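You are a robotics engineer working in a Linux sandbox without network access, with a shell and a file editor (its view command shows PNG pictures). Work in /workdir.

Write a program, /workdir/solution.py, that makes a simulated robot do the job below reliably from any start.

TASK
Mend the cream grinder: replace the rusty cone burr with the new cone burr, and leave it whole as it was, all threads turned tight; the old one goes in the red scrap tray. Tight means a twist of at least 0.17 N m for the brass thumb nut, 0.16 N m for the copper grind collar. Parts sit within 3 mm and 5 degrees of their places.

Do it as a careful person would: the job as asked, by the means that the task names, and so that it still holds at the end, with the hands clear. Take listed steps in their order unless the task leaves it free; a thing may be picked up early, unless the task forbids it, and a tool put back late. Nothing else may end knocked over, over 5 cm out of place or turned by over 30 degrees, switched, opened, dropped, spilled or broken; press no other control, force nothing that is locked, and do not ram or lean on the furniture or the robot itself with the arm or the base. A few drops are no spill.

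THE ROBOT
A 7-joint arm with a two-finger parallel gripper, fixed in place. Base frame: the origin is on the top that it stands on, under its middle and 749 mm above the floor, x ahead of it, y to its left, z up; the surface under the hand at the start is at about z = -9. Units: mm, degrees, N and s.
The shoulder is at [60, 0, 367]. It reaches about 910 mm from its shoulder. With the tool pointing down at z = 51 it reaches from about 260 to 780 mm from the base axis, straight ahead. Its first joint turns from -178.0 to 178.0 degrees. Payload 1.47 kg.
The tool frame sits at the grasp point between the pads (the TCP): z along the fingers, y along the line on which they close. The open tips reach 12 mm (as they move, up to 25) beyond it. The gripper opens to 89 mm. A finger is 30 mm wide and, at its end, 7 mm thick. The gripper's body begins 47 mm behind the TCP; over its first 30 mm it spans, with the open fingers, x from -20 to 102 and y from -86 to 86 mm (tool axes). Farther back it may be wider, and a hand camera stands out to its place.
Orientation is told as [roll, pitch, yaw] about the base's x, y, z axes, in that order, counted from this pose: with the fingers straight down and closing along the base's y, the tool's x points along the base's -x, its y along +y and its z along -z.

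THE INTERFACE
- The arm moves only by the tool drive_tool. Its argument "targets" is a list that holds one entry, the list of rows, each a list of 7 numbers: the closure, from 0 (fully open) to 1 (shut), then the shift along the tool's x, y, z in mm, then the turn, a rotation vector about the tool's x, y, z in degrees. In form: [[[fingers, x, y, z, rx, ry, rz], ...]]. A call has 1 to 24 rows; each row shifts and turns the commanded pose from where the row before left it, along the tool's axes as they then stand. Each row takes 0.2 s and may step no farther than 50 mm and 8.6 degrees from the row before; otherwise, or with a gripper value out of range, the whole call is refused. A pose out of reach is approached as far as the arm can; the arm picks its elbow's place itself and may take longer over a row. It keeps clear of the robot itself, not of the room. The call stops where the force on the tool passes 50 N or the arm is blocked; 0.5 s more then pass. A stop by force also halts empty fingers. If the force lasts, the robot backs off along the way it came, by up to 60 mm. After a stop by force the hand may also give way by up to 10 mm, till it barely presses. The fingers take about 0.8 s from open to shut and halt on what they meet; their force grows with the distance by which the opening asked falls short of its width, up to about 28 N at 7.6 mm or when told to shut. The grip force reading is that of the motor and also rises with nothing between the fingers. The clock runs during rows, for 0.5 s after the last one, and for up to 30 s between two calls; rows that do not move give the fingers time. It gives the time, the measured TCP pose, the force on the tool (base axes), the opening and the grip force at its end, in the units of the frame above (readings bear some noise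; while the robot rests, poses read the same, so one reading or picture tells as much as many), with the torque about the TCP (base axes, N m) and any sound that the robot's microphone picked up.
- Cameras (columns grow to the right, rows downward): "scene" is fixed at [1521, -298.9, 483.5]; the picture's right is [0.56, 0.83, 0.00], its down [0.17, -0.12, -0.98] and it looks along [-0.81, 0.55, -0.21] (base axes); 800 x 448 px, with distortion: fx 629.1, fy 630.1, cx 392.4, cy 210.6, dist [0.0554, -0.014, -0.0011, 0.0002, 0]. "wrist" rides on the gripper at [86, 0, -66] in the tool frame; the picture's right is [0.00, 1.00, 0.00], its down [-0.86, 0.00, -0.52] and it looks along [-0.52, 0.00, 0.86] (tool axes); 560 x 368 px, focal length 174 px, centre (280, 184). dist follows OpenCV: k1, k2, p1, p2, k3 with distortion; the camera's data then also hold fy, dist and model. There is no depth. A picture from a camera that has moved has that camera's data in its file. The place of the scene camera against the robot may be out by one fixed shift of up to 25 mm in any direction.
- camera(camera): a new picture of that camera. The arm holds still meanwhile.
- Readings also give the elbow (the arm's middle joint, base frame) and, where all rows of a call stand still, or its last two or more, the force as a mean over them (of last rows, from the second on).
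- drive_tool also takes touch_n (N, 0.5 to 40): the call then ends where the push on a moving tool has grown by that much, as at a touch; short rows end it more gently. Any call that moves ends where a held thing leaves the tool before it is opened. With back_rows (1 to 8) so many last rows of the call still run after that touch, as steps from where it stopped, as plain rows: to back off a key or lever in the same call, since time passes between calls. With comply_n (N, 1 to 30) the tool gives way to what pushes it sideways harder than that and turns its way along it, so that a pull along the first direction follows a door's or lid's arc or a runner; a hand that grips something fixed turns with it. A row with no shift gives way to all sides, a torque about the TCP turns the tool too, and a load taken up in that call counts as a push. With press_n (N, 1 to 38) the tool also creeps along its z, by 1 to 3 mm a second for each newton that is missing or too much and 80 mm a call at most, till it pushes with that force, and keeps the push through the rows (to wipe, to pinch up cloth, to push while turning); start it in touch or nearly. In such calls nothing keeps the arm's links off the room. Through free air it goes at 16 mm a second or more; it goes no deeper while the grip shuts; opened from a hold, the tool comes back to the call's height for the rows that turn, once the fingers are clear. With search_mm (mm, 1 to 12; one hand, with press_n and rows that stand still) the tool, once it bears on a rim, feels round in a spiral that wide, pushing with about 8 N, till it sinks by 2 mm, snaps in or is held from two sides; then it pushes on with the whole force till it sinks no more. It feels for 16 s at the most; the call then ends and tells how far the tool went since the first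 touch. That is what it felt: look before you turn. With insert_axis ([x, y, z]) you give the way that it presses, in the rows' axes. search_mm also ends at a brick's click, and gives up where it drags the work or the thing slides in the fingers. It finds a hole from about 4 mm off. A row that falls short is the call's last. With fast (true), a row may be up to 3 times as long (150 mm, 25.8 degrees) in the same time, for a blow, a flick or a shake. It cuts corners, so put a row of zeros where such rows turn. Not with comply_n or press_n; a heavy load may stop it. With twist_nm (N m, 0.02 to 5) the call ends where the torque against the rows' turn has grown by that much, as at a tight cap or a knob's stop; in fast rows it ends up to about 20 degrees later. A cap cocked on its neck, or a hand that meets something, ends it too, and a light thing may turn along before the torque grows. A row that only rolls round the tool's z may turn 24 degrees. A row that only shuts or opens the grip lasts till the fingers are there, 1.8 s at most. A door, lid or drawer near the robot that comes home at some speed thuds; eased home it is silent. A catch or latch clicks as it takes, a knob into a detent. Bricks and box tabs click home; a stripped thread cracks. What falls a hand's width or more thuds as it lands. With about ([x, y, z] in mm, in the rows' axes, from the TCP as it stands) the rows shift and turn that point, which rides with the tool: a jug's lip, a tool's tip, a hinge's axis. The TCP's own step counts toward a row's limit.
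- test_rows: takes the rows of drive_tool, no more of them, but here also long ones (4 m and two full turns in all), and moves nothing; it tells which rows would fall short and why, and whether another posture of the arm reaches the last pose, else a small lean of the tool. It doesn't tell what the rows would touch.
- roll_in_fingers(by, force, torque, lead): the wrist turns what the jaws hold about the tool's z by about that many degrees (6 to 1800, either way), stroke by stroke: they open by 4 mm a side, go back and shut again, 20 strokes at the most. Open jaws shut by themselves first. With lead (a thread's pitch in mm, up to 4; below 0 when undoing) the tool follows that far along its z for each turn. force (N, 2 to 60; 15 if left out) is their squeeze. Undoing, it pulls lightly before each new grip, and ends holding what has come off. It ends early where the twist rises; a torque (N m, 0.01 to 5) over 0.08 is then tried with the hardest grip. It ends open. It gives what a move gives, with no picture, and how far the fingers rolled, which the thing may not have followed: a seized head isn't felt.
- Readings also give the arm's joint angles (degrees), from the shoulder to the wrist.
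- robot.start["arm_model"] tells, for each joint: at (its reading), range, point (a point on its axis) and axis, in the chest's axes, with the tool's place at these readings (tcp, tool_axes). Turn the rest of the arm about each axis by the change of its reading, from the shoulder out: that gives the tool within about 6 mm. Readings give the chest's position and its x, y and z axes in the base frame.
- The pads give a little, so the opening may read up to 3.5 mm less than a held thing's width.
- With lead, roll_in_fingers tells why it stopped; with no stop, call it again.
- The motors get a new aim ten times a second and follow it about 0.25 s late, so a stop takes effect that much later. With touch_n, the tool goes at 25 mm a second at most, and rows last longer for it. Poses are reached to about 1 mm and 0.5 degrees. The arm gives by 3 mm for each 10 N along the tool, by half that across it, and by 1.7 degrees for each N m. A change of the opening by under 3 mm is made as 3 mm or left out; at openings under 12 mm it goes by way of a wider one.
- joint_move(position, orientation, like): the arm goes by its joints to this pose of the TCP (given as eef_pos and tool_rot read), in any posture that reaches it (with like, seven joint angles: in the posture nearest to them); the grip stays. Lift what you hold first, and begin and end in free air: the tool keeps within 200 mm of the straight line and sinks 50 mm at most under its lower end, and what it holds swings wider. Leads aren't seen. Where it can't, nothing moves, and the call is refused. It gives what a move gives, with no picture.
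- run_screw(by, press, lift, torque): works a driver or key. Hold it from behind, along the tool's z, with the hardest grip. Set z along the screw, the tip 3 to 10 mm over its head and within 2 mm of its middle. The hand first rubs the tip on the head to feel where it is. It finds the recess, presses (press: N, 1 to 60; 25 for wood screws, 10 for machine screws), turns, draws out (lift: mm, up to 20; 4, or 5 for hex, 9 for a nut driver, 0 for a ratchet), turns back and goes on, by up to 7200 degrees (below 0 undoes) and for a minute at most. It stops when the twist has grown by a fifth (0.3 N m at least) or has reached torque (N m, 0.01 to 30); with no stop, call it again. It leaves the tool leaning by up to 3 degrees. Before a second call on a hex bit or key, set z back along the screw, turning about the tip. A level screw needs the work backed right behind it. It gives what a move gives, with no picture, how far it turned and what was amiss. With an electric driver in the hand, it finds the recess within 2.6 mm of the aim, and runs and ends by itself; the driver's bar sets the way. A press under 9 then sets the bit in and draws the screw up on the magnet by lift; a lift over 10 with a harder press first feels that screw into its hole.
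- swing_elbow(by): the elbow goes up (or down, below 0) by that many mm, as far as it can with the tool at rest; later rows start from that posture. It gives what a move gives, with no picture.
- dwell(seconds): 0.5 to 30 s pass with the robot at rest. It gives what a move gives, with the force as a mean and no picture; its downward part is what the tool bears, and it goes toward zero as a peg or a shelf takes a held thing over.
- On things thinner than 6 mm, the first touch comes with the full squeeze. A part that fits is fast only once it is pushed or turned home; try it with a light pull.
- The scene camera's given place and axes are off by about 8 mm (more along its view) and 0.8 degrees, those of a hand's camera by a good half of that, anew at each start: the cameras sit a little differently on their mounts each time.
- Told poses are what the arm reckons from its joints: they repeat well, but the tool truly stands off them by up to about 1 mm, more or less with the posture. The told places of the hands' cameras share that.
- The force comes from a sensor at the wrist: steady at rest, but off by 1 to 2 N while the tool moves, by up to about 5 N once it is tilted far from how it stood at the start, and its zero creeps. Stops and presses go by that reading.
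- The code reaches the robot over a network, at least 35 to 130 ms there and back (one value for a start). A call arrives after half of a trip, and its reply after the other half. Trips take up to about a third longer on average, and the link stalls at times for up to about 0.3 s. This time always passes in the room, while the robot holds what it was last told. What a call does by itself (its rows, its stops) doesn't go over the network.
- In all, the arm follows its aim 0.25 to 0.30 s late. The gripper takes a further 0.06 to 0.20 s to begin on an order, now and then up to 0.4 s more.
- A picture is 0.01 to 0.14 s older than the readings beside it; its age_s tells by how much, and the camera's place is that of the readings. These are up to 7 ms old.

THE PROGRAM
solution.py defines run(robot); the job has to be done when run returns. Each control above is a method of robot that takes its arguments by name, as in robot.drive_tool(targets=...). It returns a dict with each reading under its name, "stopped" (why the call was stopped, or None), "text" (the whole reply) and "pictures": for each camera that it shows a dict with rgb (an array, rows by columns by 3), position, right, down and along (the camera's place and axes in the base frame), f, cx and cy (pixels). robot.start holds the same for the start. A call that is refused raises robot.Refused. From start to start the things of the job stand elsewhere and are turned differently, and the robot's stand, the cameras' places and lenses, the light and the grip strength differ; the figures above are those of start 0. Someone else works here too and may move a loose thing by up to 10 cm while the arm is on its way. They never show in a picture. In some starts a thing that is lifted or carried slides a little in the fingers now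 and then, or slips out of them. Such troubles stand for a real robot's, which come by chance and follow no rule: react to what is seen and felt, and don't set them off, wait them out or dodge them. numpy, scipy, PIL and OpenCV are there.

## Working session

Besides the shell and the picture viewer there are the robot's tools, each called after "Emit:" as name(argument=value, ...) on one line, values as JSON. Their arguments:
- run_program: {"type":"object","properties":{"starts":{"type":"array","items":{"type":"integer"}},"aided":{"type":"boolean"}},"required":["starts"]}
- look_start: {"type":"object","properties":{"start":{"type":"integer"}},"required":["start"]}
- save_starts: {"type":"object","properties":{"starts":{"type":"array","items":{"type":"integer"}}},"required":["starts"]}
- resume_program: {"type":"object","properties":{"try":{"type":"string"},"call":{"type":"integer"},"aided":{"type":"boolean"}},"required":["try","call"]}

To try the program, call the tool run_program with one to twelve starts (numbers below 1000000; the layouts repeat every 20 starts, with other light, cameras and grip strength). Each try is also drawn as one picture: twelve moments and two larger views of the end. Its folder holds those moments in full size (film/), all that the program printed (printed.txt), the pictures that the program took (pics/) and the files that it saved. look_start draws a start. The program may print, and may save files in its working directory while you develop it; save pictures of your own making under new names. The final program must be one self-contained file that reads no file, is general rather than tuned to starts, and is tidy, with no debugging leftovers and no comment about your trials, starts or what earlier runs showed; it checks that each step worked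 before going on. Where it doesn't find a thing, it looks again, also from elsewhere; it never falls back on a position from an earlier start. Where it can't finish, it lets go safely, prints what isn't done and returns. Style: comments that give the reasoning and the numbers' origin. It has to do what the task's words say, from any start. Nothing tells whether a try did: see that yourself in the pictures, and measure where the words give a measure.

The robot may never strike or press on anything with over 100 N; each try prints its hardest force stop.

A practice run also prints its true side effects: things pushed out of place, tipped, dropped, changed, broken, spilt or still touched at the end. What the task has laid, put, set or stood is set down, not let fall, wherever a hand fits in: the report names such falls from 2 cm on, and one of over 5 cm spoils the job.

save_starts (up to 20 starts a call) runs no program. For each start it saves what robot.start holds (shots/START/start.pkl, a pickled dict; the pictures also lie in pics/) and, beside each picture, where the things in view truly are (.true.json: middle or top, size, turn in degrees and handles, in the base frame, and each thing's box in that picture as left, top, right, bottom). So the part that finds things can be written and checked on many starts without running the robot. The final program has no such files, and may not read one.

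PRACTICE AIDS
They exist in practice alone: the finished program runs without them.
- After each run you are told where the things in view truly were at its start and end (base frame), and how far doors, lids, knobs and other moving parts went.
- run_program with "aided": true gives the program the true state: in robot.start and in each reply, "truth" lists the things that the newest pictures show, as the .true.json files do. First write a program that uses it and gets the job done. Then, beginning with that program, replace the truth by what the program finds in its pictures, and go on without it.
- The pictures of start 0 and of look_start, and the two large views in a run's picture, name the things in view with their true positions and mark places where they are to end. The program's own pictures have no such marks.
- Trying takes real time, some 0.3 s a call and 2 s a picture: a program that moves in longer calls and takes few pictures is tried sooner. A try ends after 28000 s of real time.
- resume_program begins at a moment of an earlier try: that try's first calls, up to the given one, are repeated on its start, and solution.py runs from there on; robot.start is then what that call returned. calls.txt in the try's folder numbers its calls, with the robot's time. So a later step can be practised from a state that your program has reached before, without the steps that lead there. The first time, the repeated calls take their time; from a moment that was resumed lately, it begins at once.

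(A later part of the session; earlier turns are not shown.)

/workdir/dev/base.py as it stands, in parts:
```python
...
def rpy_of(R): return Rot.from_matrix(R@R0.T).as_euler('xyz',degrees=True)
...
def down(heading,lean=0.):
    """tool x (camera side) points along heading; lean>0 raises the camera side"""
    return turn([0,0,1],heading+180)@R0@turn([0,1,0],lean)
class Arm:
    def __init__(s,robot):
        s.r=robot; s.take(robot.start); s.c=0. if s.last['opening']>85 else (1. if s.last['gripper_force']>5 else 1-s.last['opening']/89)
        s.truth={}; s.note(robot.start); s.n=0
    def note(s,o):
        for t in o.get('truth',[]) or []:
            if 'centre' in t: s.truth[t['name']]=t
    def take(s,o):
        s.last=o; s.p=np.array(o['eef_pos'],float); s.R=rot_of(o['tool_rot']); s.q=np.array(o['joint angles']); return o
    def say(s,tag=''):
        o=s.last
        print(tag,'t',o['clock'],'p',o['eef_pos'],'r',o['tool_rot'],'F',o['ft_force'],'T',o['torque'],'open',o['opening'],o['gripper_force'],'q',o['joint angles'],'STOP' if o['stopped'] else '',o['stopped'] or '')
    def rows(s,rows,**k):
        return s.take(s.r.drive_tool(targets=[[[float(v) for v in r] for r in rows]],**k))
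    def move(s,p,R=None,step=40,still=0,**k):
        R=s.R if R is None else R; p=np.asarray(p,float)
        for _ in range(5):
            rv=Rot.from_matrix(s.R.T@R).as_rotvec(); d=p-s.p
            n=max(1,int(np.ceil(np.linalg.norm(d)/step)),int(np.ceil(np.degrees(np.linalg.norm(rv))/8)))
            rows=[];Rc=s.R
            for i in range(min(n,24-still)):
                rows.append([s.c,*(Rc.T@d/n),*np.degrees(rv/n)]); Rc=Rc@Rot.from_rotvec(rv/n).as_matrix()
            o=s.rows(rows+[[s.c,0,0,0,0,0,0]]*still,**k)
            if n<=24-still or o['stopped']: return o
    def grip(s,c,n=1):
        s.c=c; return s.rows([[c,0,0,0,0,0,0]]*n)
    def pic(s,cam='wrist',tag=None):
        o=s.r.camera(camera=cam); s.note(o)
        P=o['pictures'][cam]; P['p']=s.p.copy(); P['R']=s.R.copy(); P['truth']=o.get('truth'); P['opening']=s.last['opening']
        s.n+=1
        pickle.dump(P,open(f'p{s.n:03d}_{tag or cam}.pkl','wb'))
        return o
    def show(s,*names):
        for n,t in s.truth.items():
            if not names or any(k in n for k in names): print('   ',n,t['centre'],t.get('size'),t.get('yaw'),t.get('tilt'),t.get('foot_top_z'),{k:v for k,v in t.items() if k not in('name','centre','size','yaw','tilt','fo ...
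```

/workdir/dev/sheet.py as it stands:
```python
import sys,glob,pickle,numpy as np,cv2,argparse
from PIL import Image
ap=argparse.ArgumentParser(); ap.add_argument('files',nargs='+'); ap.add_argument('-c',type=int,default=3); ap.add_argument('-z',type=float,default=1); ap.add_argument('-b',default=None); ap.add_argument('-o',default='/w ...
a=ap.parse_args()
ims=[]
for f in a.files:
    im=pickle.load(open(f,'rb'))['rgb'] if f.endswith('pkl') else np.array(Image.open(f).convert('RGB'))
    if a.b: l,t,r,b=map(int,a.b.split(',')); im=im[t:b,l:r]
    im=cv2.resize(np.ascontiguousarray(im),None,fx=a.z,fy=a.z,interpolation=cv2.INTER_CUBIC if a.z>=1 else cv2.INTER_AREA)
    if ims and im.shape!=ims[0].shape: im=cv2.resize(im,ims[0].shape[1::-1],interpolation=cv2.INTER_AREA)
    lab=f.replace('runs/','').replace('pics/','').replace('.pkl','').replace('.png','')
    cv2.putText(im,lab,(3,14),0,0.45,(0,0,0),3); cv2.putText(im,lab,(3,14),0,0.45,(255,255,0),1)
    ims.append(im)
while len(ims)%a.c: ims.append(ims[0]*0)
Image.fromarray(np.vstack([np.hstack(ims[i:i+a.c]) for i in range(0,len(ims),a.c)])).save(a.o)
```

View /workdir/v/s.png

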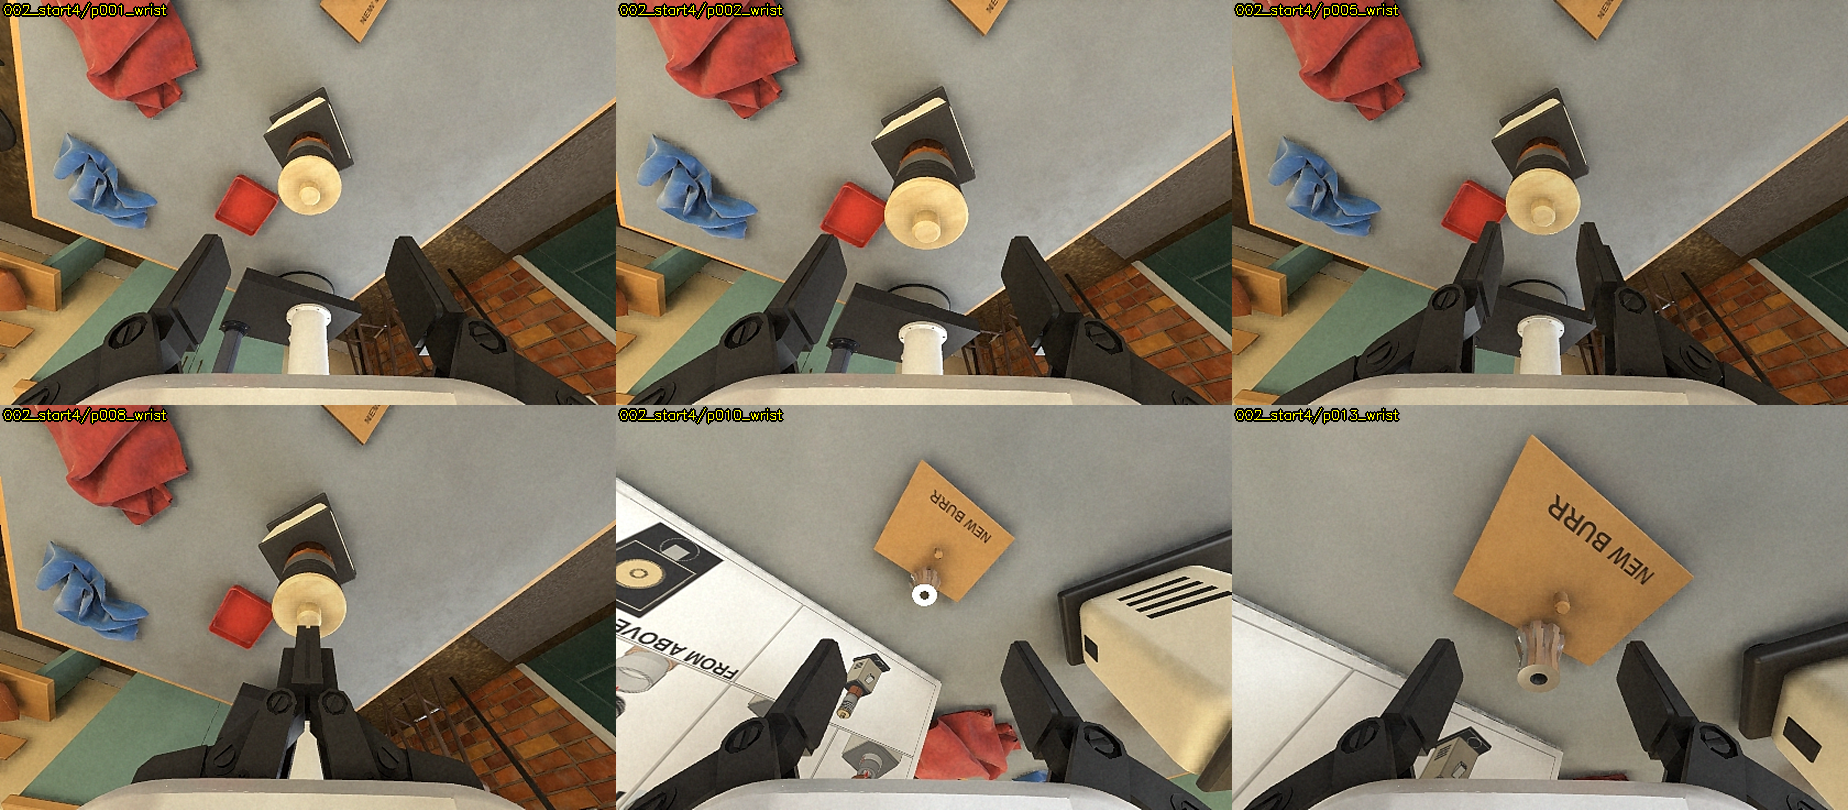

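View /workdir/v/z.png

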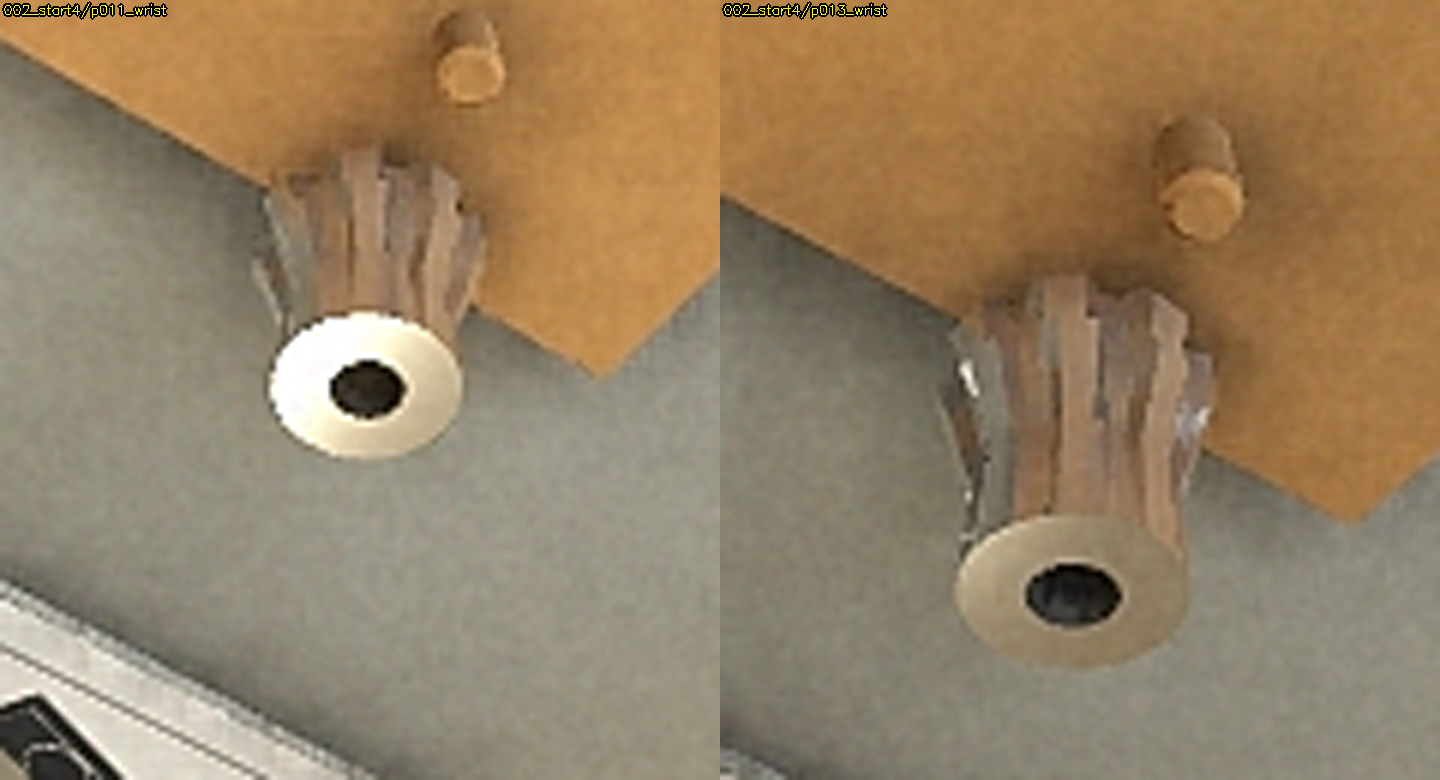

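```bash
cd /workdir; cat > dev/util.py <<'EOF'
import numpy as np, cv2, pickle, json
from PIL import Image
def proj(P,X):
    d=np.asarray(X,float)-P['position']; z=d@P['along']; x=d@P['right']/z; y=d@P['down']/z
    if 'dist' in P:
        k1,k2,p1,p2,k3=P['dist']; r=x*x+y*y; g=1+k1*r+k2*r*r+k3*r**3
        x,y=x*g+2*p1*x*y+p2*(r+2*x*x), y*g+p1*(r+2*y*y)+2*p2*x*y
        z=np.where(r>1.5,-1,z)
    u=np.stack([P['cx']+P['f']*x,P['cy']+P.get('fy',P['f'])*y],-1)
    u[z<=0]=-1e4
    return u
def ortho(P,z,c,half,res):
    n=int(2*half/res); g=(np.arange(n)-n/2+.5)*res
    X=np.stack(np.broadcast_arrays(c[0]+g[None,:],c[1]-g[:,None],z),-1)
    u=proj(P,X).astype(np.float32)-0.5
    return cv2.remap(P['rgb'],u[...,0],u[...,1],cv2.INTER_CUBIC)
def start(i): return pickle.load(open(f'/workdir/shots/{i}/start.pkl','rb'))
def truth(i):
    T={}
    for c in ('scene','wrist'):
        for t in json.load(open(f'/workdir/shots/{i}/pics/000_{c}.true.json'))['things']:
            if 'centre' in t: T[t['name']]=t
            elif 'top' in t: T[t['name']+' top']=t
    return T
def grid(ims,c,out='/workdir/v/s.png'):
    ims=list(ims)
    while len(ims)%c: ims.append(ims[0]*0)
    Image.fromarray(np.vstack([np.hstack(ims[i:i+c]) for i in range(0,len(ims),c)])).save(out)
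EOF
cd dev; python3 -c "
from util import *
ims=[]
for i in range(20):
    s=start(i);T=truth(i); z=T['cream grinder']['foot_top_z'][0]; c=T['cream grinder']['centre']
    im=ortho(s['pictures']['wrist'],z,c,800,4)
    f=lambda p:(int((p[0]-c[0]+800)/4),int((c[1]-p[1]+800)/4))
    cv2.circle(im,f((60,0)),3,(0,255,0),-1);cv2.circle(im,f((60,0)),250//4,(0,255,0),1);cv2.circle(im,f((60,0)),680//4,(0,255,0),1)
    cv2.line(im,f((60,0)),f((160,0)),(0,255,0),1)
    cv2.circle(im,f(T['new cone burr']['centre']),4,(0,255,255),1)
    cv2.putText(im,str(i),(3,14),0,0.5,(255,255,0),1)
    ims.append(im)
    print(i,z,T.get('red scrap tray top'))
grid(ims,5)
"
```

```text
0 -9.0 {'name': 'red scrap tray', 'top': [133.0, 395.0, -5.0], 'size': [128.0, 98.0], 'yaw': 29.0}
1 -5.0 {'name': 'red scrap tray', 'top': [189.0, 397.0, -1.0], 'size': [128.0, 98.0], 'yaw': 32.0}
2 -4.0 {'name': 'red scrap tray', 'top': [189.0, 692.0, 0.0], 'size': [128.0, 98.0], 'yaw': -55.0}
3 -7.0 {'name': 'red scrap tray', 'top': [158.0, 438.0, -3.0], 'size': [128.0, 98.0], 'yaw': 13.0}
4 -6.0 {'name': 'red scrap tray', 'top': [271.0, 275.0, -2.0], 'size': [128.0, 98.0], 'yaw': -10.0}
5 -6.0 {'name': 'red scrap tray', 'top': [650.0, 99.0, -2.0], 'size': [128.0, 98.0], 'yaw': 154.0}
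6 -9.0 {'name': 'red scrap tray', 'top': [439.0, 524.0, -5.0], 'size': [128.0, 98.0], 'yaw': -128.0}
7 -2.0 {'name': 'red scrap tray', 'top': [340.0, 355.0, 2.0], 'size': [128.0, 98.0], 'yaw': 1.0}
8 -1.0 {'name': 'red scrap tray', 'top': [433.0, 145.0, 3.0], 'size': [128.0, 98.0], 'yaw': -35.0}
9 -5.0 {'name': 'red scrap tray', 'top': [328.0, 311.0, -1.0], 'size': [128.0, 98.0], 'yaw': -2.0}
10 -8.0 {'name': 'red scrap tray', 'top': [278.0, 260.0, -4.0], 'size': [128.0, 98.0], 'yaw': -23.0}
11 -3.0 {'name': 'red scrap tray', 'top': [153.0, 356.0, 1.0], 'size': [128.0, 98.0], 'yaw': -35.0}
12 -3.0 {'name': 'red scrap tray', 'top': [247.0, 402.0, 1.0], 'size': [128.0, 98.0], 'yaw': -1.0}
13 -4.0 {'name': 'red scrap tray', 'top': [7.0, 681.0, 0.0], 'size': [128.0, 98.0], 'yaw': -40.0}
14 -8.0 {'name': 'red scrap tray', 'top': [709.0, 229.0, -4.0], 'size': [128.0, 98.0], 'yaw': -124.0}
15 -9.0 {'name': 'red scrap tray', 'top': [362.0, 113.0, -5.0], 'size': [128.0, 98.0], 'yaw': -82.0}
16 -4.0 {'name': 'red scrap tray', 'top': [179.0, 718.0, 0.0], 'size': [128.0, 98.0], 'yaw': -89.0}
17 -7.0 {'name': 'red scrap tray', 'top': [483.0, 38.0, -3.0], 'size': [128.0, 98.0], 'yaw': -76.0}
18 -4.0 {'name': 'red scrap tray', 'top': [433.0, 20.0, 0.0], 'size': [128.0, 98.0], 'yaw': -26.0}
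19 0.0 None
```

View /workdir/v/s.png

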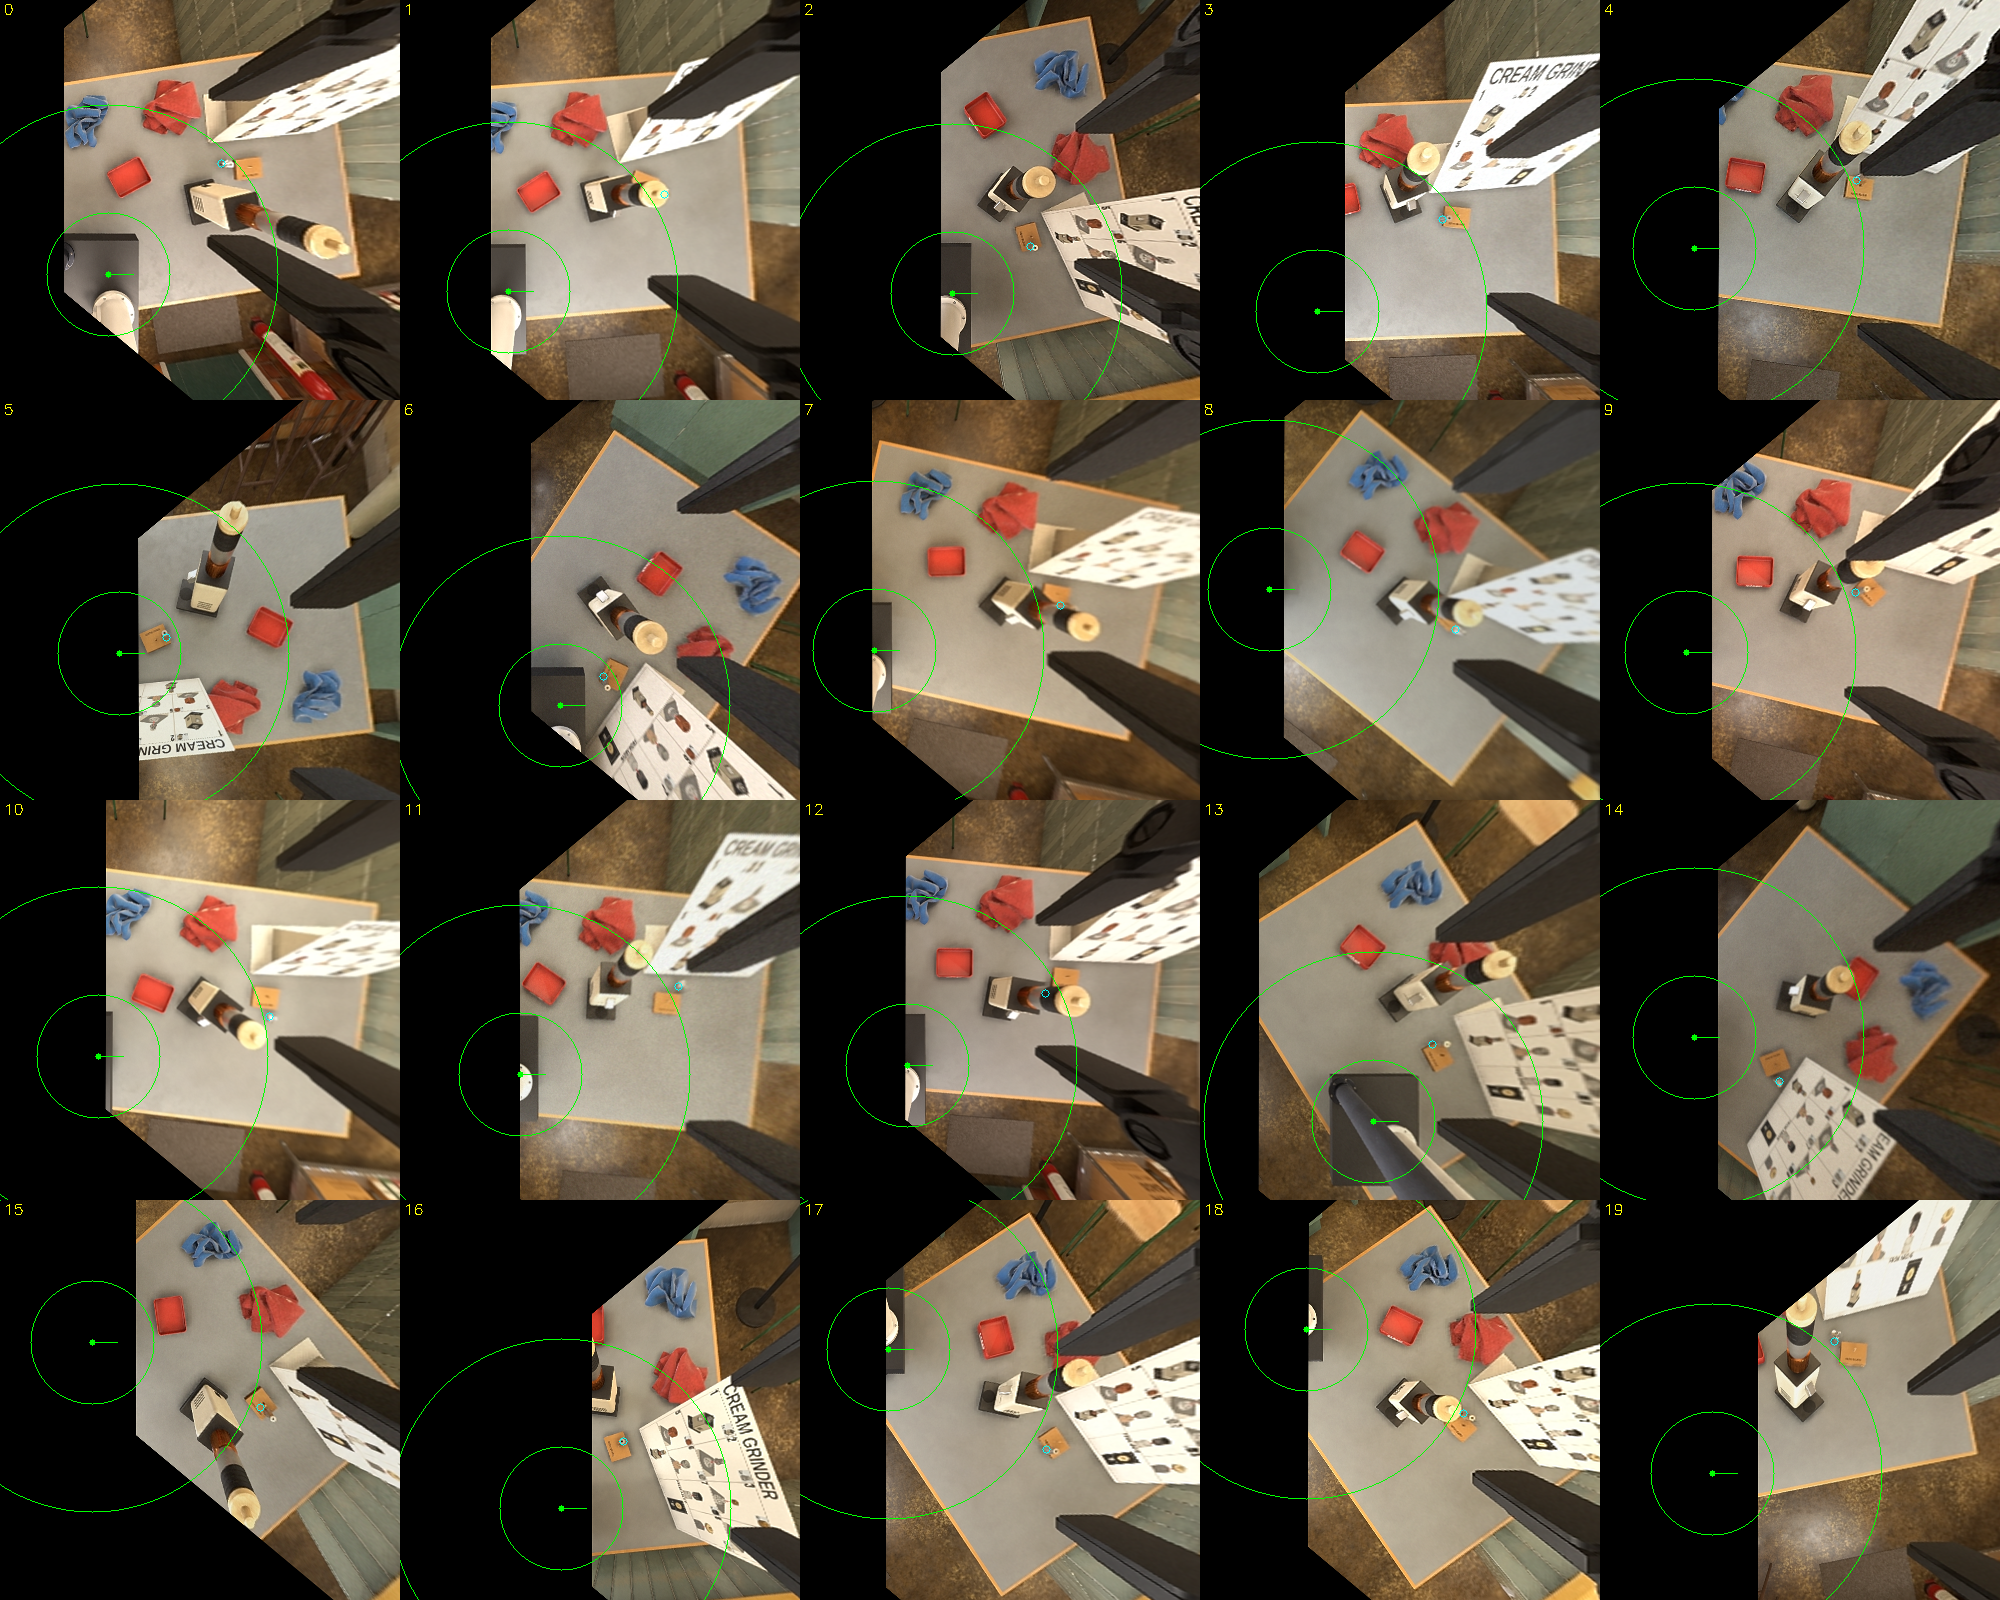

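```bash
cd /workdir/dev; python3 - <<'EOF'
s=open('base.py').read()
s=s.replace("""        s.truth={}; s.note""","""        s.cp,s.cR=s.p.copy(),s.R.copy()
        s.truth={}; s.note""")
s=s.replace("""        return s.take(s.r.drive_tool(targets=[[[float(v) for v in r] for r in rows]],**k))
""","""        o=s.take(s.r.drive_tool(targets=[[[float(v) for v in r] for r in rows]],**k)); s.note(o)
        for r in rows:
            s.cp=s.cp+s.cR@np.array(r[1:4]); s.cR=s.cR@Rot.from_rotvec(np.radians(r[4:7])).as_matrix()
        if o['stopped'] or 'press_n' in k or 'comply_n' in k or np.linalg.norm(s.cp-s.p)>5: s.sync()
        return o
    def sync(s): s.cp,s.cR=s.p.copy(),s.R.copy()
    def call(s,name,**k):
        o=s.take(getattr(s.r,name)(**k)); s.sync(); s.note(o); return o
    def extra(s):
        print('    ',{k:v for k,v in s.last.items() if k not in ('stopped','text','clock','eef_pos','tool_rot','ft_force','torque','opening','gripper_force','joint angles','elbow','chest position','chest axes','truth','pictures',"joints allow a turn about the tool's z of")})
""")
s=s.replace("rv=Rot.from_matrix(s.R.T@R).as_rotvec(); d=p-s.p","rv=Rot.from_matrix(s.cR.T@R).as_rotvec(); d=p-s.cp").replace("rows=[];Rc=s.R","rows=[];Rc=s.cR").replace("R=s.R if R is None","R=s.cR if R is None")
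s=s.replace("""'q',o['joint angles'],""","""'err',s.p-s.cp,""")
open('base.py','w').write(s)
EOF
cat > e2.py <<'EOF'
def run(robot):
    a=Arm(robot)
    g=np.array(a.truth['bellows lid']['centre']); az=np.degrees(np.arctan2(g[1],g[0]-60)); z0=a.truth['cream grinder']['foot_top_z'][0]
    a.call('joint_move',position=[g[0],g[1],340.],orientation=list(rpy_of(down(az))),like=[az,0,0,100,0,80,0])
    # leaflet
    a.move([660,330,330],down(-106)); a.say()
    a.move([700,370,220],down(-106,-20)); a.say(); a.pic(tag='leaf')
    a.move([760,330,200],down(-116,-20)); a.say(); a.pic(tag='leaf')
    a.move([660,330,330],down(-106))
    a.move([500,0,330],down(0))
    # finger tips against the table
    for c in (0,0.35,0.6,0.78,1):
        a.c=c; a.move([500,0,z0+35],still=3); a.say('above')
        a.move([500,0,z0+5],step=2,touch_n=3); a.say(f'table {c}'); a.extra()
        a.rows([[a.c,0,0,-10,0,0,0]]); a.say('up10')
    a.c=0
    a.move([500,0,330],down(0))
    for name,zg,w,spot in (('bellows lid',278,45,(560,-130)),('bellows',245,80,(460,-130)),('dosing hopper',212,80,(360,-130))):
        a.move([g[0],g[1],330],down(0)); a.c=1-w/89
        a.move([g[0],g[1],z0+zg+30],still=2); a.pic(tag='over'); a.show('bell','hop','coll','ring','nut','rust')
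        a.move([g[0],g[1],z0+zg],touch_n=5); a.say(name)
        a.grip(1,3); a.say('grip'); a.pic(tag='grip')
        foot=a.truth[name]['foot_top_z'][0]
        for dz in (1,2,4,8,30):
            a.move([g[0],g[1],z0+zg+dz],still=2); a.say(f'lift {dz}')
        a.pic(tag='lift'); a.pic('scene'); a.show('bell','hop','coll')
        a.move([*spot,z0+zg+30]); a.move([*spot,z0+zg-(foot-z0)+10]); a.pic('scene')
        a.move([*spot,z0+zg-(foot-z0)-5],step=2,touch_n=3); a.say('set')
        a.grip(1-w/89); a.move(a.cp+[0,0,40]); a.pic(tag='parked'); a.show(name)
        a.move([*spot,330])
    a.move([g[0],g[1],330]); a.move([g[0],g[1],z0+210]); a.pic(tag='over'); a.pic('scene')
    a.move([g[0]-60,g[1],z0+205]); a.pic(tag='over')
    a.show()
EOF
cat base.py e2.py > ../solution.py
```

```text
(no output)
```

Emit:
run_program(starts=[4], aided=true)

```text
start 4: the program ran to its end; ended at 127 s after 93 calls; force stops 0; side effects: none; picture: runs/003_start4/film.png
truly, at the start (base frame, mm): cream grinder middle [483.0, 195.0, 85.0], turned -38.0 degrees; new cone burr middle [710.0, 272.0, 21.0], turned -136.0 degrees; dosing hopper middle [495.0, 210.0, 184.0], turned -38.0 degrees; bellows middle [495.0, 210.0, 220.0], turned -38.0 degrees; bellows lid middle [495.0, 210.0, 248.0], turned -38.0 degrees; copper grind collar middle [495.0, 210.0, 154.0], turned -38.0 degrees; red scrap tray top [271.0, 275.0, -2.0], turned -10.0 degrees
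truly, at the end (base frame, mm): cream grinder middle [483.0, 195.0, 85.0], turned -38.0 degrees; new cone burr middle [710.0, 272.0, 21.0], turned -136.0 degrees; ring burr middle [495.0, 210.0, 149.0], turned -38.0 degrees; dosing hopper middle [359.0, -128.0, 16.0], turned -36.0 degrees; bellows middle [459.0, -129.0, 15.0], turned -36.0 degrees; bellows lid middle [561.0, -129.0, 8.0], turned -38.0 degrees; brass thumb nut middle [495.0, 210.0, 172.0], turned -38.0 degrees; copper grind collar middle [495.0, 210.0, 154.0], turned -38.0 degrees; rusty cone burr middle [495.0, 210.0, 151.0], turned -38.0 degrees; red scrap tray top [271.0, 275.0, -2.0], turned -10.0 degrees; red scrap tray middle [271.0, 275.0, 6.0], turned -10.0 degrees; spare part card middle [711.0, 233.0, 6.0], turned -8.0 degrees; red t-shirt middle [506.0, 544.0, 16.0], its own corners (two of the hem, then the upper outer ends) [[522.0, 492.0, -3.0], [500.0, 549.0, -5.0], [571.0, 569.0, -5.0], [386.0, 516.0, -5.0]], the middle of its top edge [477.0, 594.0, -4.0], 22% lying open
p [496.6, 209.8, 207.8] r [0.1, 0.0, 179.7] F [1.1, -0.8, -0.1] T [-0.07, 0.06, 0.01] open 57.2 27.9 err [ 1.6 -0.2  0.8]  
lift 2 t 106.3 p [496.8, 209.7, 208.6] r [0.0, 0.0, 179.7] F [0.6, -0.3, -0.2] T [-0.03, 0.07, 0.0] open 57.2 27.9 err [ 1.8 -0.3  0.6]  
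lift 4 t 107.5 p [497.0, 209.7, 210.8] r [0.0, 0.0, 179.7] F [0.6, 0.0, -0.7] T [-0.04, 0.07, 0.0] open 57.2 27.5 err [ 2.  -0.3  0.8]  
lift 8 t 108.6 p [496.9, 209.6, 214.4] r [0.0, 0.0, 179.7] F [0.1, 0.1, -0.9] T [-0.01, 0.01, 0.0] open 57.2 27.7 err [ 1.9 -0.4  0.4]  
lift 30 t 109.8 p [496.5, 210.2, 236.8] r [0.0, 0.0, 179.7] F [0.5, 0.3, -0.9] T [-0.04, 0.07, 0.0] open 57.2 27.5 err [1.5 0.2 0.8]  
    dosing hopper [494.0, 211.0, 214.0] [58.0, 58.0, 45.0] -37.0 0 [192.0, 237.0] {}
    bellows [459.0, -129.0, 15.0] [58.0, 58.0, 42.0] -36.0 0 [-6.0, 36.0] {}
    bellows lid [561.0, -129.0, 8.0] [58.0, 58.0, 29.0] -38.0 0 [-6.0, 23.0] {}
    copper grind collar [495.0, 210.0, 154.0] [59.0, 59.0, 34.0] -38.0 0 [137.0, 171.0] {}
set t 116.2 p [360.9, -128.9, 38.9] r [0.0, -0.1, 179.7] F [0.2, 0.5, 0.6] T [-0.02, 0.05, 0.01] open 57.2 27.4 err [0. 0. 0.] STOP stopped in row 7: the force on the tool changed by as much as was asked; the commanded pose now lies on the row's line, as far along as the tool got
    dosing hopper [359.0, -128.0, 16.0] [58.0, 58.0, 45.0] -36.0 0 [-6.0, 39.0] {}
    cream grinder [483.0, 195.0, 85.0] [116.0, 162.0, 182.0] -38.0 0 [-6.0, 176.0] {}
    new cone burr [710.0, 272.0, 21.0] [31.0, 31.0, 30.0] -136.0 0 [6.0, 36.0] {}
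    dosing hopper [359.0, -128.0, 16.0] [58.0, 58.0, 45.0] -36.0 0 [-6.0, 39.0] {}
    bellows [459.0, -129.0, 15.0] [58.0, 58.0, 42.0] -36.0 0 [-6.0, 36.0] {}
    bellows lid [561.0, -129.0, 8.0] [58.0, 58.0, 29.0] -38.0 0 [-6.0, 23.0] {}
    copper grind collar [495.0, 210.0, 154.0] [59.0, 59.0, 34.0] -38.0 0 [137.0, 171.0] {}
    spare part card [711.0, 233.0, 6.0] [100.0, 80.0, 24.0] -8.0 0 [-6.0, 18.0] {}
    red scrap tray [271.0, 275.0, 6.0] [140.0, 110.0, 25.0] -10.0 0 [-6.0, 19.0] {}
    grinder leaflet [841.0, 445.0, 126.0] [420.0, 193.0, 265.0] -16.0 0 [-6.0, 259.0] {}
    red t-shirt [506.0, 544.0, 16.0] None None None None {'top_z': 59.0, 'lies_open': 0.22, 'neck': [477.0, 594.0, -4.0]}
    brass thumb nut [495.0, 210.0, 172.0] [24.0, 24.0, 13.0] -38.0 0 [166.0, 179.0] {}
    ring burr [495.0, 210.0, 149.0] [51.0, 43.0, 22.0] -38.0 0 [138.0, 160.0] {}
    rusty cone burr [495.0, 210.0, 151.0] [31.0, 31.0, 30.0] -38.0 0 [136.0, 166.0] {}
```

```bash
cd /workdir; d=$(ls -d runs/* | tail -1); cut -c1-300 $d/printed.txt | head -80; ls $d
```

```text
 t 7.5 p [660.4, 329.7, 329.9] r [0.2, 0.1, 74.1] F [0.3, 0.2, 0.2] T [-0.02, 0.03, 0.0] open 88.7 0.2 err [ 0.4 -0.3 -0.1]  
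 t 9.0 p [699.6, 369.0, 219.0] r [0.2, -19.6, 74.2] F [1.3, 0.4, -0.5] T [-0.04, 0.19, 0.06] open 88.7 0.0 err [-0.4 -1.  -1. ]  
 t 10.8 p [759.7, 329.7, 200.1] r [0.2, -20.1, 63.8] F [1.1, 0.0, -1.0] T [0.05, 0.14, 0.05] open 88.7 0.1 err [-0.3 -0.3  0.1]  
above t 19.4 p [499.2, -0.2, 29.0] r [-0.1, -0.2, 179.8] F [0.1, 0.1, -0.1] T [-0.02, 0.02, 0.01] open 88.7 0.1 err [-0.8 -0.2  0. ]  
table 0 t 22.6 p [499.2, -0.8, 6.2] r [0.0, -0.2, 179.7] F [0.3, 0.0, 0.6] T [0.02, 0.06, 0.0] open 88.7 0.2 err [0. 0. 0.] STOP stopped in row 13: the force on the tool changed by as much as was asked; the commanded pose now lies on the row's line, as far along as the tool got
     {'stopped in row 13': "the force on the tool changed by as much as was asked; the commanded pose now lies on the row's line, as far along as the tool got"}
up10 t 23.4 p [498.6, -0.1, 16.2] r [-0.1, -0.2, 179.8] F [0.4, 0.2, -0.1] T [-0.02, 0.06, 0.0] open 88.7 0.1 err [-0.63  0.7   0.  ]  
above t 24.8 p [499.9, 1.2, 29.4] r [-0.1, -0.2, 179.8] F [0.3, 0.1, -0.1] T [-0.01, 0.04, 0.0] open 58.0 0.0 err [-0.1  1.2  0.4]  
table 0.35 t 27.1 p [499.6, 0.9, 15.6] r [0.0, -0.2, 179.8] F [0.0, 0.5, 1.1] T [-0.07, 0.07, -0.01] open 58.0 0.2 err [0. 0. 0.] STOP stopped in row 9: the force on the tool changed by as much as was asked; the commanded pose now lies on the row's line, as far along as the tool got
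     {'stopped in row 9': "the force on the tool changed by as much as was asked; the commanded pose now lies on the row's line, as far along as the tool got"}
up10 t 27.9 p [499.9, -0.1, 24.7] r [-0.1, -0.2, 179.7] F [0.3, 0.0, -0.1] T [0.0, 0.04, 0.0] open 58.0 0.1 err [ 0.27 -1.   -0.9 ]  
above t 29.3 p [500.7, -0.2, 28.5] r [-0.1, -0.2, 179.7] F [0.1, 0.1, -0.5] T [-0.01, 0.01, 0.0] open 35.9 0.1 err [ 0.7 -0.2 -0.5]  
table 0.6 t 31.2 p [500.2, -0.3, 18.5] r [-0.1, -0.2, 179.8] F [0.1, 0.6, 0.8] T [-0.07, 0.06, 0.0] open 35.9 0.1 err [0. 0. 0.] STOP stopped in row 7: the force on the tool changed by as much as was asked; the commanded pose now lies on the row's line, as far along as the tool got
     {'stopped in row 7': "the force on the tool changed by as much as was asked; the commanded pose now lies on the row's line, as far along as the tool got"}
up10 t 32.0 p [499.9, -0.1, 28.0] r [-0.1, -0.2, 179.7] F [0.8, 0.0, -0.1] T [0.0, 0.14, 0.0] open 35.9 0.0 err [-0.33  0.22 -0.5 ]  
above t 33.6 p [500.1, 0.2, 29.1] r [-0.1, -0.2, 179.8] F [0.3, 0.1, -0.4] T [-0.01, 0.05, 0.0] open 19.9 0.1 err [0.1 0.2 0.1]  
table 0.78 t 35.5 p [500.3, -0.1, 19.3] r [-0.1, -0.2, 179.8] F [-0.2, 0.0, 1.0] T [0.0, 0.04, 0.0] open 19.9 0.1 err [0. 0. 0.] STOP stopped in row 7: the force on the tool changed by as much as was asked; the commanded pose now lies on the row's line, as far along as the tool got
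     {'stopped in row 7': "the force on the tool changed by as much as was asked; the commanded pose now lies on the row's line, as far along as the tool got"}
up10 t 36.3 p [499.8, 0.2, 29.0] r [-0.1, -0.2, 179.8] F [0.1, 0.0, -0.2] T [0.01, 0.01, 0.0] open 19.9 0.0 err [-0.53  0.32 -0.3 ]  
above t 38.1 p [499.8, 0.2, 29.0] r [-0.1, -0.2, 179.8] F [0.1, -0.2, -0.2] T [0.02, 0.01, 0.0] open 0.0 22.8 err [-0.2  0.2  0. ]  
table 1 t 40.1 p [500.2, 0.6, 18.3] r [-0.1, -0.2, 179.8] F [0.2, -0.2, 0.6] T [-0.02, 0.04, 0.0] open 0.0 23.0 err [0. 0. 0.] STOP stopped in row 7: the force on the tool changed by as much as was asked; the commanded pose now lies on the row's line, as far along as the tool got
     {'stopped in row 7': "the force on the tool changed by as much as was asked; the commanded pose now lies on the row's line, as far along as the tool got"}
up10 t 40.9 p [499.1, 0.5, 28.3] r [-0.1, -0.2, 179.8] F [0.3, 0.1, -0.2] T [-0.01, 0.05, 0.0] open 0.0 23.2 err [-1.13 -0.08  0.  ]  
    dosing hopper [495.0, 210.0, 184.0] [58.0, 58.0, 45.0] -38.0 0 [162.0, 207.0] {}
    bellows [495.0, 210.0, 220.0] [58.0, 58.0, 42.0] -38.0 0 [199.0, 241.0] {}
    bellows lid [495.0, 210.0, 248.0] [58.0, 58.0, 29.0] -38.0 0 [234.0, 263.0] {}
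    copper grind collar [495.0, 210.0, 154.0] [59.0, 59.0, 34.0] -38.0 0 [137.0, 171.0] {}
bellows lid t 49.9 p [494.2, 209.9, 272.4] r [0.1, 0.3, -179.7] F [0.6, 0.3, 2.1] T [-0.03, 0.02, 0.0] open 44.8 0.3 err [-0.8 -0.1  0.4]  
grip t 52.1 p [493.9, 209.8, 272.0] r [0.1, 0.0, -179.7] F [0.1, 0.1, 3.3] T [0.01, 0.01, 0.01] open 17.7 27.6 err [-1.1 -0.2  0. ]  
lift 1 t 53.4 p [493.8, 209.8, 272.7] r [0.1, -0.1, -179.7] F [0.3, 0.0, 0.5] T [0.0, 0.02, 0.0] open 17.7 27.8 err [-1.2 -0.2 -0.3]  
lift 2 t 54.5 p [494.0, 209.7, 273.8] r [0.1, -0.1, -179.7] F [0.1, 0.1, 0.0] T [0.0, 0.01, 0.0] open 17.7 28.0 err [-1.  -0.3 -0.2]  
lift 4 t 55.7 p [493.7, 209.5, 275.3] r [0.1, -0.1, -179.7] F [0.5, 0.1, -0.6] T [-0.01, 0.08, 0.0] open 17.7 27.3 err [-1.3 -0.5 -0.7]  
lift 8 t 56.9 p [494.4, 210.4, 279.5] r [0.1, -0.1, -179.7] F [0.6, 0.2, -0.3] T [-0.02, 0.09, 0.0] open 17.7 27.5 err [-0.6  0.4 -0.5]  
lift 30 t 58.1 p [494.2, 209.6, 301.3] r [0.1, -0.1, -179.7] F [0.1, 0.3, -0.3] T [-0.03, 0.02, 0.0] open 17.7 28.0 err [-0.8 -0.4 -0.7]  
    dosing hopper [495.0, 210.0, 184.0] [58.0, 58.0, 45.0] -37.0 0 [162.0, 207.0] {}
    bellows [495.0, 210.0, 220.0] [58.0, 58.0, 42.0] -37.0 0 [199.0, 241.0] {}
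    bellows lid [494.0, 211.0, 276.0] [58.0, 58.0, 29.0] -37.0 0 [261.0, 290.0] {}
    copper grind collar [495.0, 210.0, 154.0] [59.0, 59.0, 34.0] -38.0 0 [137.0, 171.0] {}
set t 64.8 p [560.2, -130.3, 34.0] r [0.3, 0.1, -179.7] F [0.1, -0.1, 0.1] T [0.01, 0.0, 0.0] open 17.7 27.7 err [0. 0. 0.] STOP stopped in row 7: the force on the tool changed by as much as was asked; the commanded pose now lies on the row's line, as far along as the tool got
    bellows lid [561.0, -129.0, 8.0] [58.0, 58.0, 29.0] -38.0 0 [-6.0, 23.0] {}
    dosing hopper [495.0, 210.0, 184.0] [58.0, 58.0, 45.0] -37.0 0 [162.0, 207.0] {}
    bellows [495.0, 210.0, 220.0] [58.0, 58.0, 42.0] -37.0 0 [199.0, 241.0] {}
    bellows lid [561.0, -129.0, 8.0] [58.0, 58.0, 29.0] -38.0 0 [-6.0, 23.0] {}
    copper grind collar [495.0, 210.0, 154.0] [59.0, 59.0, 34.0] -38.0 0 [137.0, 171.0] {}
    brass thumb nut [495.0, 210.0, 172.0] [24.0, 24.0, 13.0] -38.0 0 [166.0, 179.0] {}
bellows t 76.7 p [495.9, 209.7, 240.9] r [0.1, -0.2, -179.8] F [0.4, 0.2, -0.2] T [-0.03, 0.05, 0.0] open 79.6 0.0 err [ 0.9 -0.3  1.9]  
grip t 78.5 p [495.9, 209.5, 242.5] r [-0.1, 0.0, -179.8] F [-0.9, -0.3, 4.4] T [-0.07, 0.1, 0.0] open 40.1 25.7 err [ 0.9 -0.5  3.5]  
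lift 1 t 79.7 p [495.9, 209.5, 242.6] r [-0.1, 0.0, -179.8] F [-0.2, 0.1, 2.3] T [-0.02, 0.07, 0.0] open 40.1 24.3 err [ 0.9 -0.5  2.6]  
lift 2 t 80.9 p [495.8, 209.4, 242.6] r [-0.1, 0.0, -179.8] F [0.6, 0.4, 0.1] T [-0.03, 0.05, 0.0] open 40.1 23.5 err [ 0.8 -0.6  1.6]  
lift 4 t 82.1 p [496.0, 209.4, 244.6] r [-0.1, 0.0, -179.8] F [0.4, 0.3, -0.3] T [-0.04, 0.06, -0.01] open 40.1 23.9 err [ 1.  -0.6  1.6]  
lift 8 t 83.2 p [495.7, 209.4, 249.1] r [-0.1, 0.0, -179.8] F [0.3, 0.2, -0.7] T [-0.02, 0.04, -0.01] open 40.1 24.2 err [ 0.7 -0.6  2.1]  
lift 30 t 84.4 p [495.2, 209.0, 270.7] r [0.0, -0.1, -179.8] F [0.7, 0.0, -1.1] T [0.0, 0.12, 0.0] open 40.1 23.8 err [ 0.2 -1.   1.7]  
    dosing hopper [495.0, 211.0, 184.0] [58.0, 58.0, 45.0] -37.0 0 [162.0, 207.0] {}
    bellows [494.0, 210.0, 249.0] [58.0, 58.0, 42.0] -36.0 0 [228.0, 270.0] {}
    bellows lid [561.0, -129.0, 8.0] [58.0, 58.0, 29.0] -38.0 0 [-6.0, 23.0] {}
    copper grind collar [495.0, 210.0, 154.0] [59.0, 59.0, 34.0] -38.0 0 [137.0, 171.0] {}
set t 90.6 p [459.3, -130.1, 37.6] r [-0.1, -0.1, -179.8] F [0.5, -0.1, 0.0] T [-0.03, 0.06, 0.01] open 40.1 24.0 err [0. 0. 0.] STOP stopped in row 6: the force on the tool changed by as much as was asked; the commanded pose now lies on the row's line, as far along as the tool got
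    bellows [459.0, -129.0, 15.0] [58.0, 58.0, 42.0] -36.0 0 [-6.0, 36.0] {}
    bellows lid [561.0, -129.0, 8.0] [58.0, 58.0, 29.0] -38.0 0 [-6.0, 23.0] {}
    dosing hopper [495.0, 211.0, 184.0] [58.0, 58.0, 45.0] -37.0 0 [162.0, 207.0] {}
    bellows [459.0, -129.0, 15.0] [58.0, 58.0, 42.0] -36.0 0 [-6.0, 36.0] {}
    bellows lid [561.0, -129.0, 8.0] [58.0, 58.0, 29.0] -38.0 0 [-6.0, 23.0] {}
    copper grind collar [495.0, 210.0, 154.0] [59.0, 59.0, 34.0] -38.0 0 [137.0, 171.0] {}
    brass thumb nut [495.0, 210.0, 172.0] [24.0, 24.0, 13.0] -38.0 0 [166.0, 179.0] {}
dosing hopper t 102.3 p [497.1, 210.1, 206.2] r [-0.1, -0.1, -180.0] F [0.2, 0.5, -0.2] T [-0.07, 0.02, 0.0] open 80.0 0.0 err [2.1 0.1 0.2]  
grip t 103.8 p [496.7, 209.9, 207.3] r [0.1, 0.1, 179.6] F [2.0, -1.7, -0.2] T [-0.09, -0.01, -0.02] open 57.2 27.5 err [ 1.7 -0.1  1.3]  
lift 1 t 105.1 p [496.6, 209.8, 207.8] r [0.1, 0.0, 179.7] F [1.1, -0.8, -0.1] T [-0.07, 0.06, 0.01] open 57.2 27.9 err [ 1.6 -0.2  0.8]  
lift 2 t 106.3 p [496.8, 209.7, 208.6] r [0.0, 0.0, 179.7] F [0.6, -0.3, -0.2] T [-0.03, 0.07, 0.0] open 57.2 27.9 err [ 1.8 -0.3  0.6]  
lift 4 t 107.5 p [497.0, 209.7, 210.8] r [0.0, 0.0, 179.7] F [0.6, 0.0, -0.7] T [-0.04, 0.07, 0.0] open 57.2 27.5 err [ 2.  -0.3  0.8]  
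lift 8 t 108.6 p [496.9, 209.6, 214.4] r [0.0, 0.0, 179.7] F [0.1, 0.1, -0.9] T [-0.01, 0.01, 0.0] open 57.2 27.7 err [ 1.9 -0.4  0.4]  
lift 30 t 109.8 p [496.5, 210.2, 236.8] r [0.0, 0.0, 179.7] F [0.5, 0.3, -0.9] T [-0.04, 0.07, 0.0] open 57.2 27.5 err [1.5 0.2 0.8]  
    dosing hopper [494.0, 211.0, 214.0] [58.0, 58.0, 45.0] -37.0 0 [192.0, 237.0] {}
    bellows [459.0, -129.0, 15.0] [58.0, 58.0, 42.0] -36.0 0 [-6.0, 36.0] {}
    bellows lid [561.0, -129.0, 8.0] [58.0, 58.0, 29.0] -38.0 0 [-6.0, 23.0] {}
    copper grind collar [495.0, 210.0, 154.0] [59.0, 59.0, 34.0] -38.0 0 [137.0, 171.0] {}
set t 116.2 p [360.9, -128.9, 38.9] r [0.0, -0.1, 179.7] F [0.2, 0.5, 0.6] T [-0.02, 0.05, 0.01] open 57.2 27.4 err [0. 0. 0.] STOP stopped in row 7: the force on the tool changed by as much as was asked; the commanded pose now lies on the row's line, as far along as the tool got
    dosing hopper [359.0, -128.0, 16.0] [58.0, 58.0, 45.0] -36.0 0 [-6.0, 39.0] {}
    cream grinder [483.0, 195.0, 85.0] [116.0, 162.0, 182.0] -38.0 0 [-6.0, 176.0] {}
    new cone burr [710.0, 272.0, 21.0] [31.0, 31.0, 30.0] -136.0 0 [6.0, 36.0] {}
    dosing hopper [359.0, -128.0, 16.0] [58.0, 58.0, 45.0] -36.0 0 [-6.0, 39.0] {}
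calls.txt
film
film.png
p001_leaf.pkl
p002_leaf.pkl
p003_over.pkl
p004_grip.pkl
p005_lift.pkl
p006_scene.pkl
p007_scene.pkl
p008_parked.pkl
p009_over.pkl
p010_grip.pkl
p011_lift.pkl
p012_scene.pkl
p013_scene.pkl
p014_parked.pkl
p015_over.pkl
p016_grip.pkl
p017_lift.pkl
p018_scene.pkl
p019_scene.pkl
p020_parked.pkl
p021_over.pkl
p022_scene.pkl
p023_over.pkl
pics
printed.txt
solution.py
```

```bash
cd /workdir; d=runs/003_start4; python3 dev/sheet.py $d/p0{04,08,09,10,14,15,16,20,21}*.pkl -c 3 -z 2 -b 150,110,410,340; python3 dev/sheet.py $d/p0{21,23}*.pkl -c 2 -z 4 -b 190,70,370,290 -o v/z.png;  python3 dev/sheet.py $d/p0{06,12,18}*.pkl -c 3 -z 4 -b 270,90,400,270 -o v/y.png; python3 dev/sheet.py $d/p00{1,2}*.pkl -c 1 -z 2 -o v/x.png
```

```text
(no output)
```

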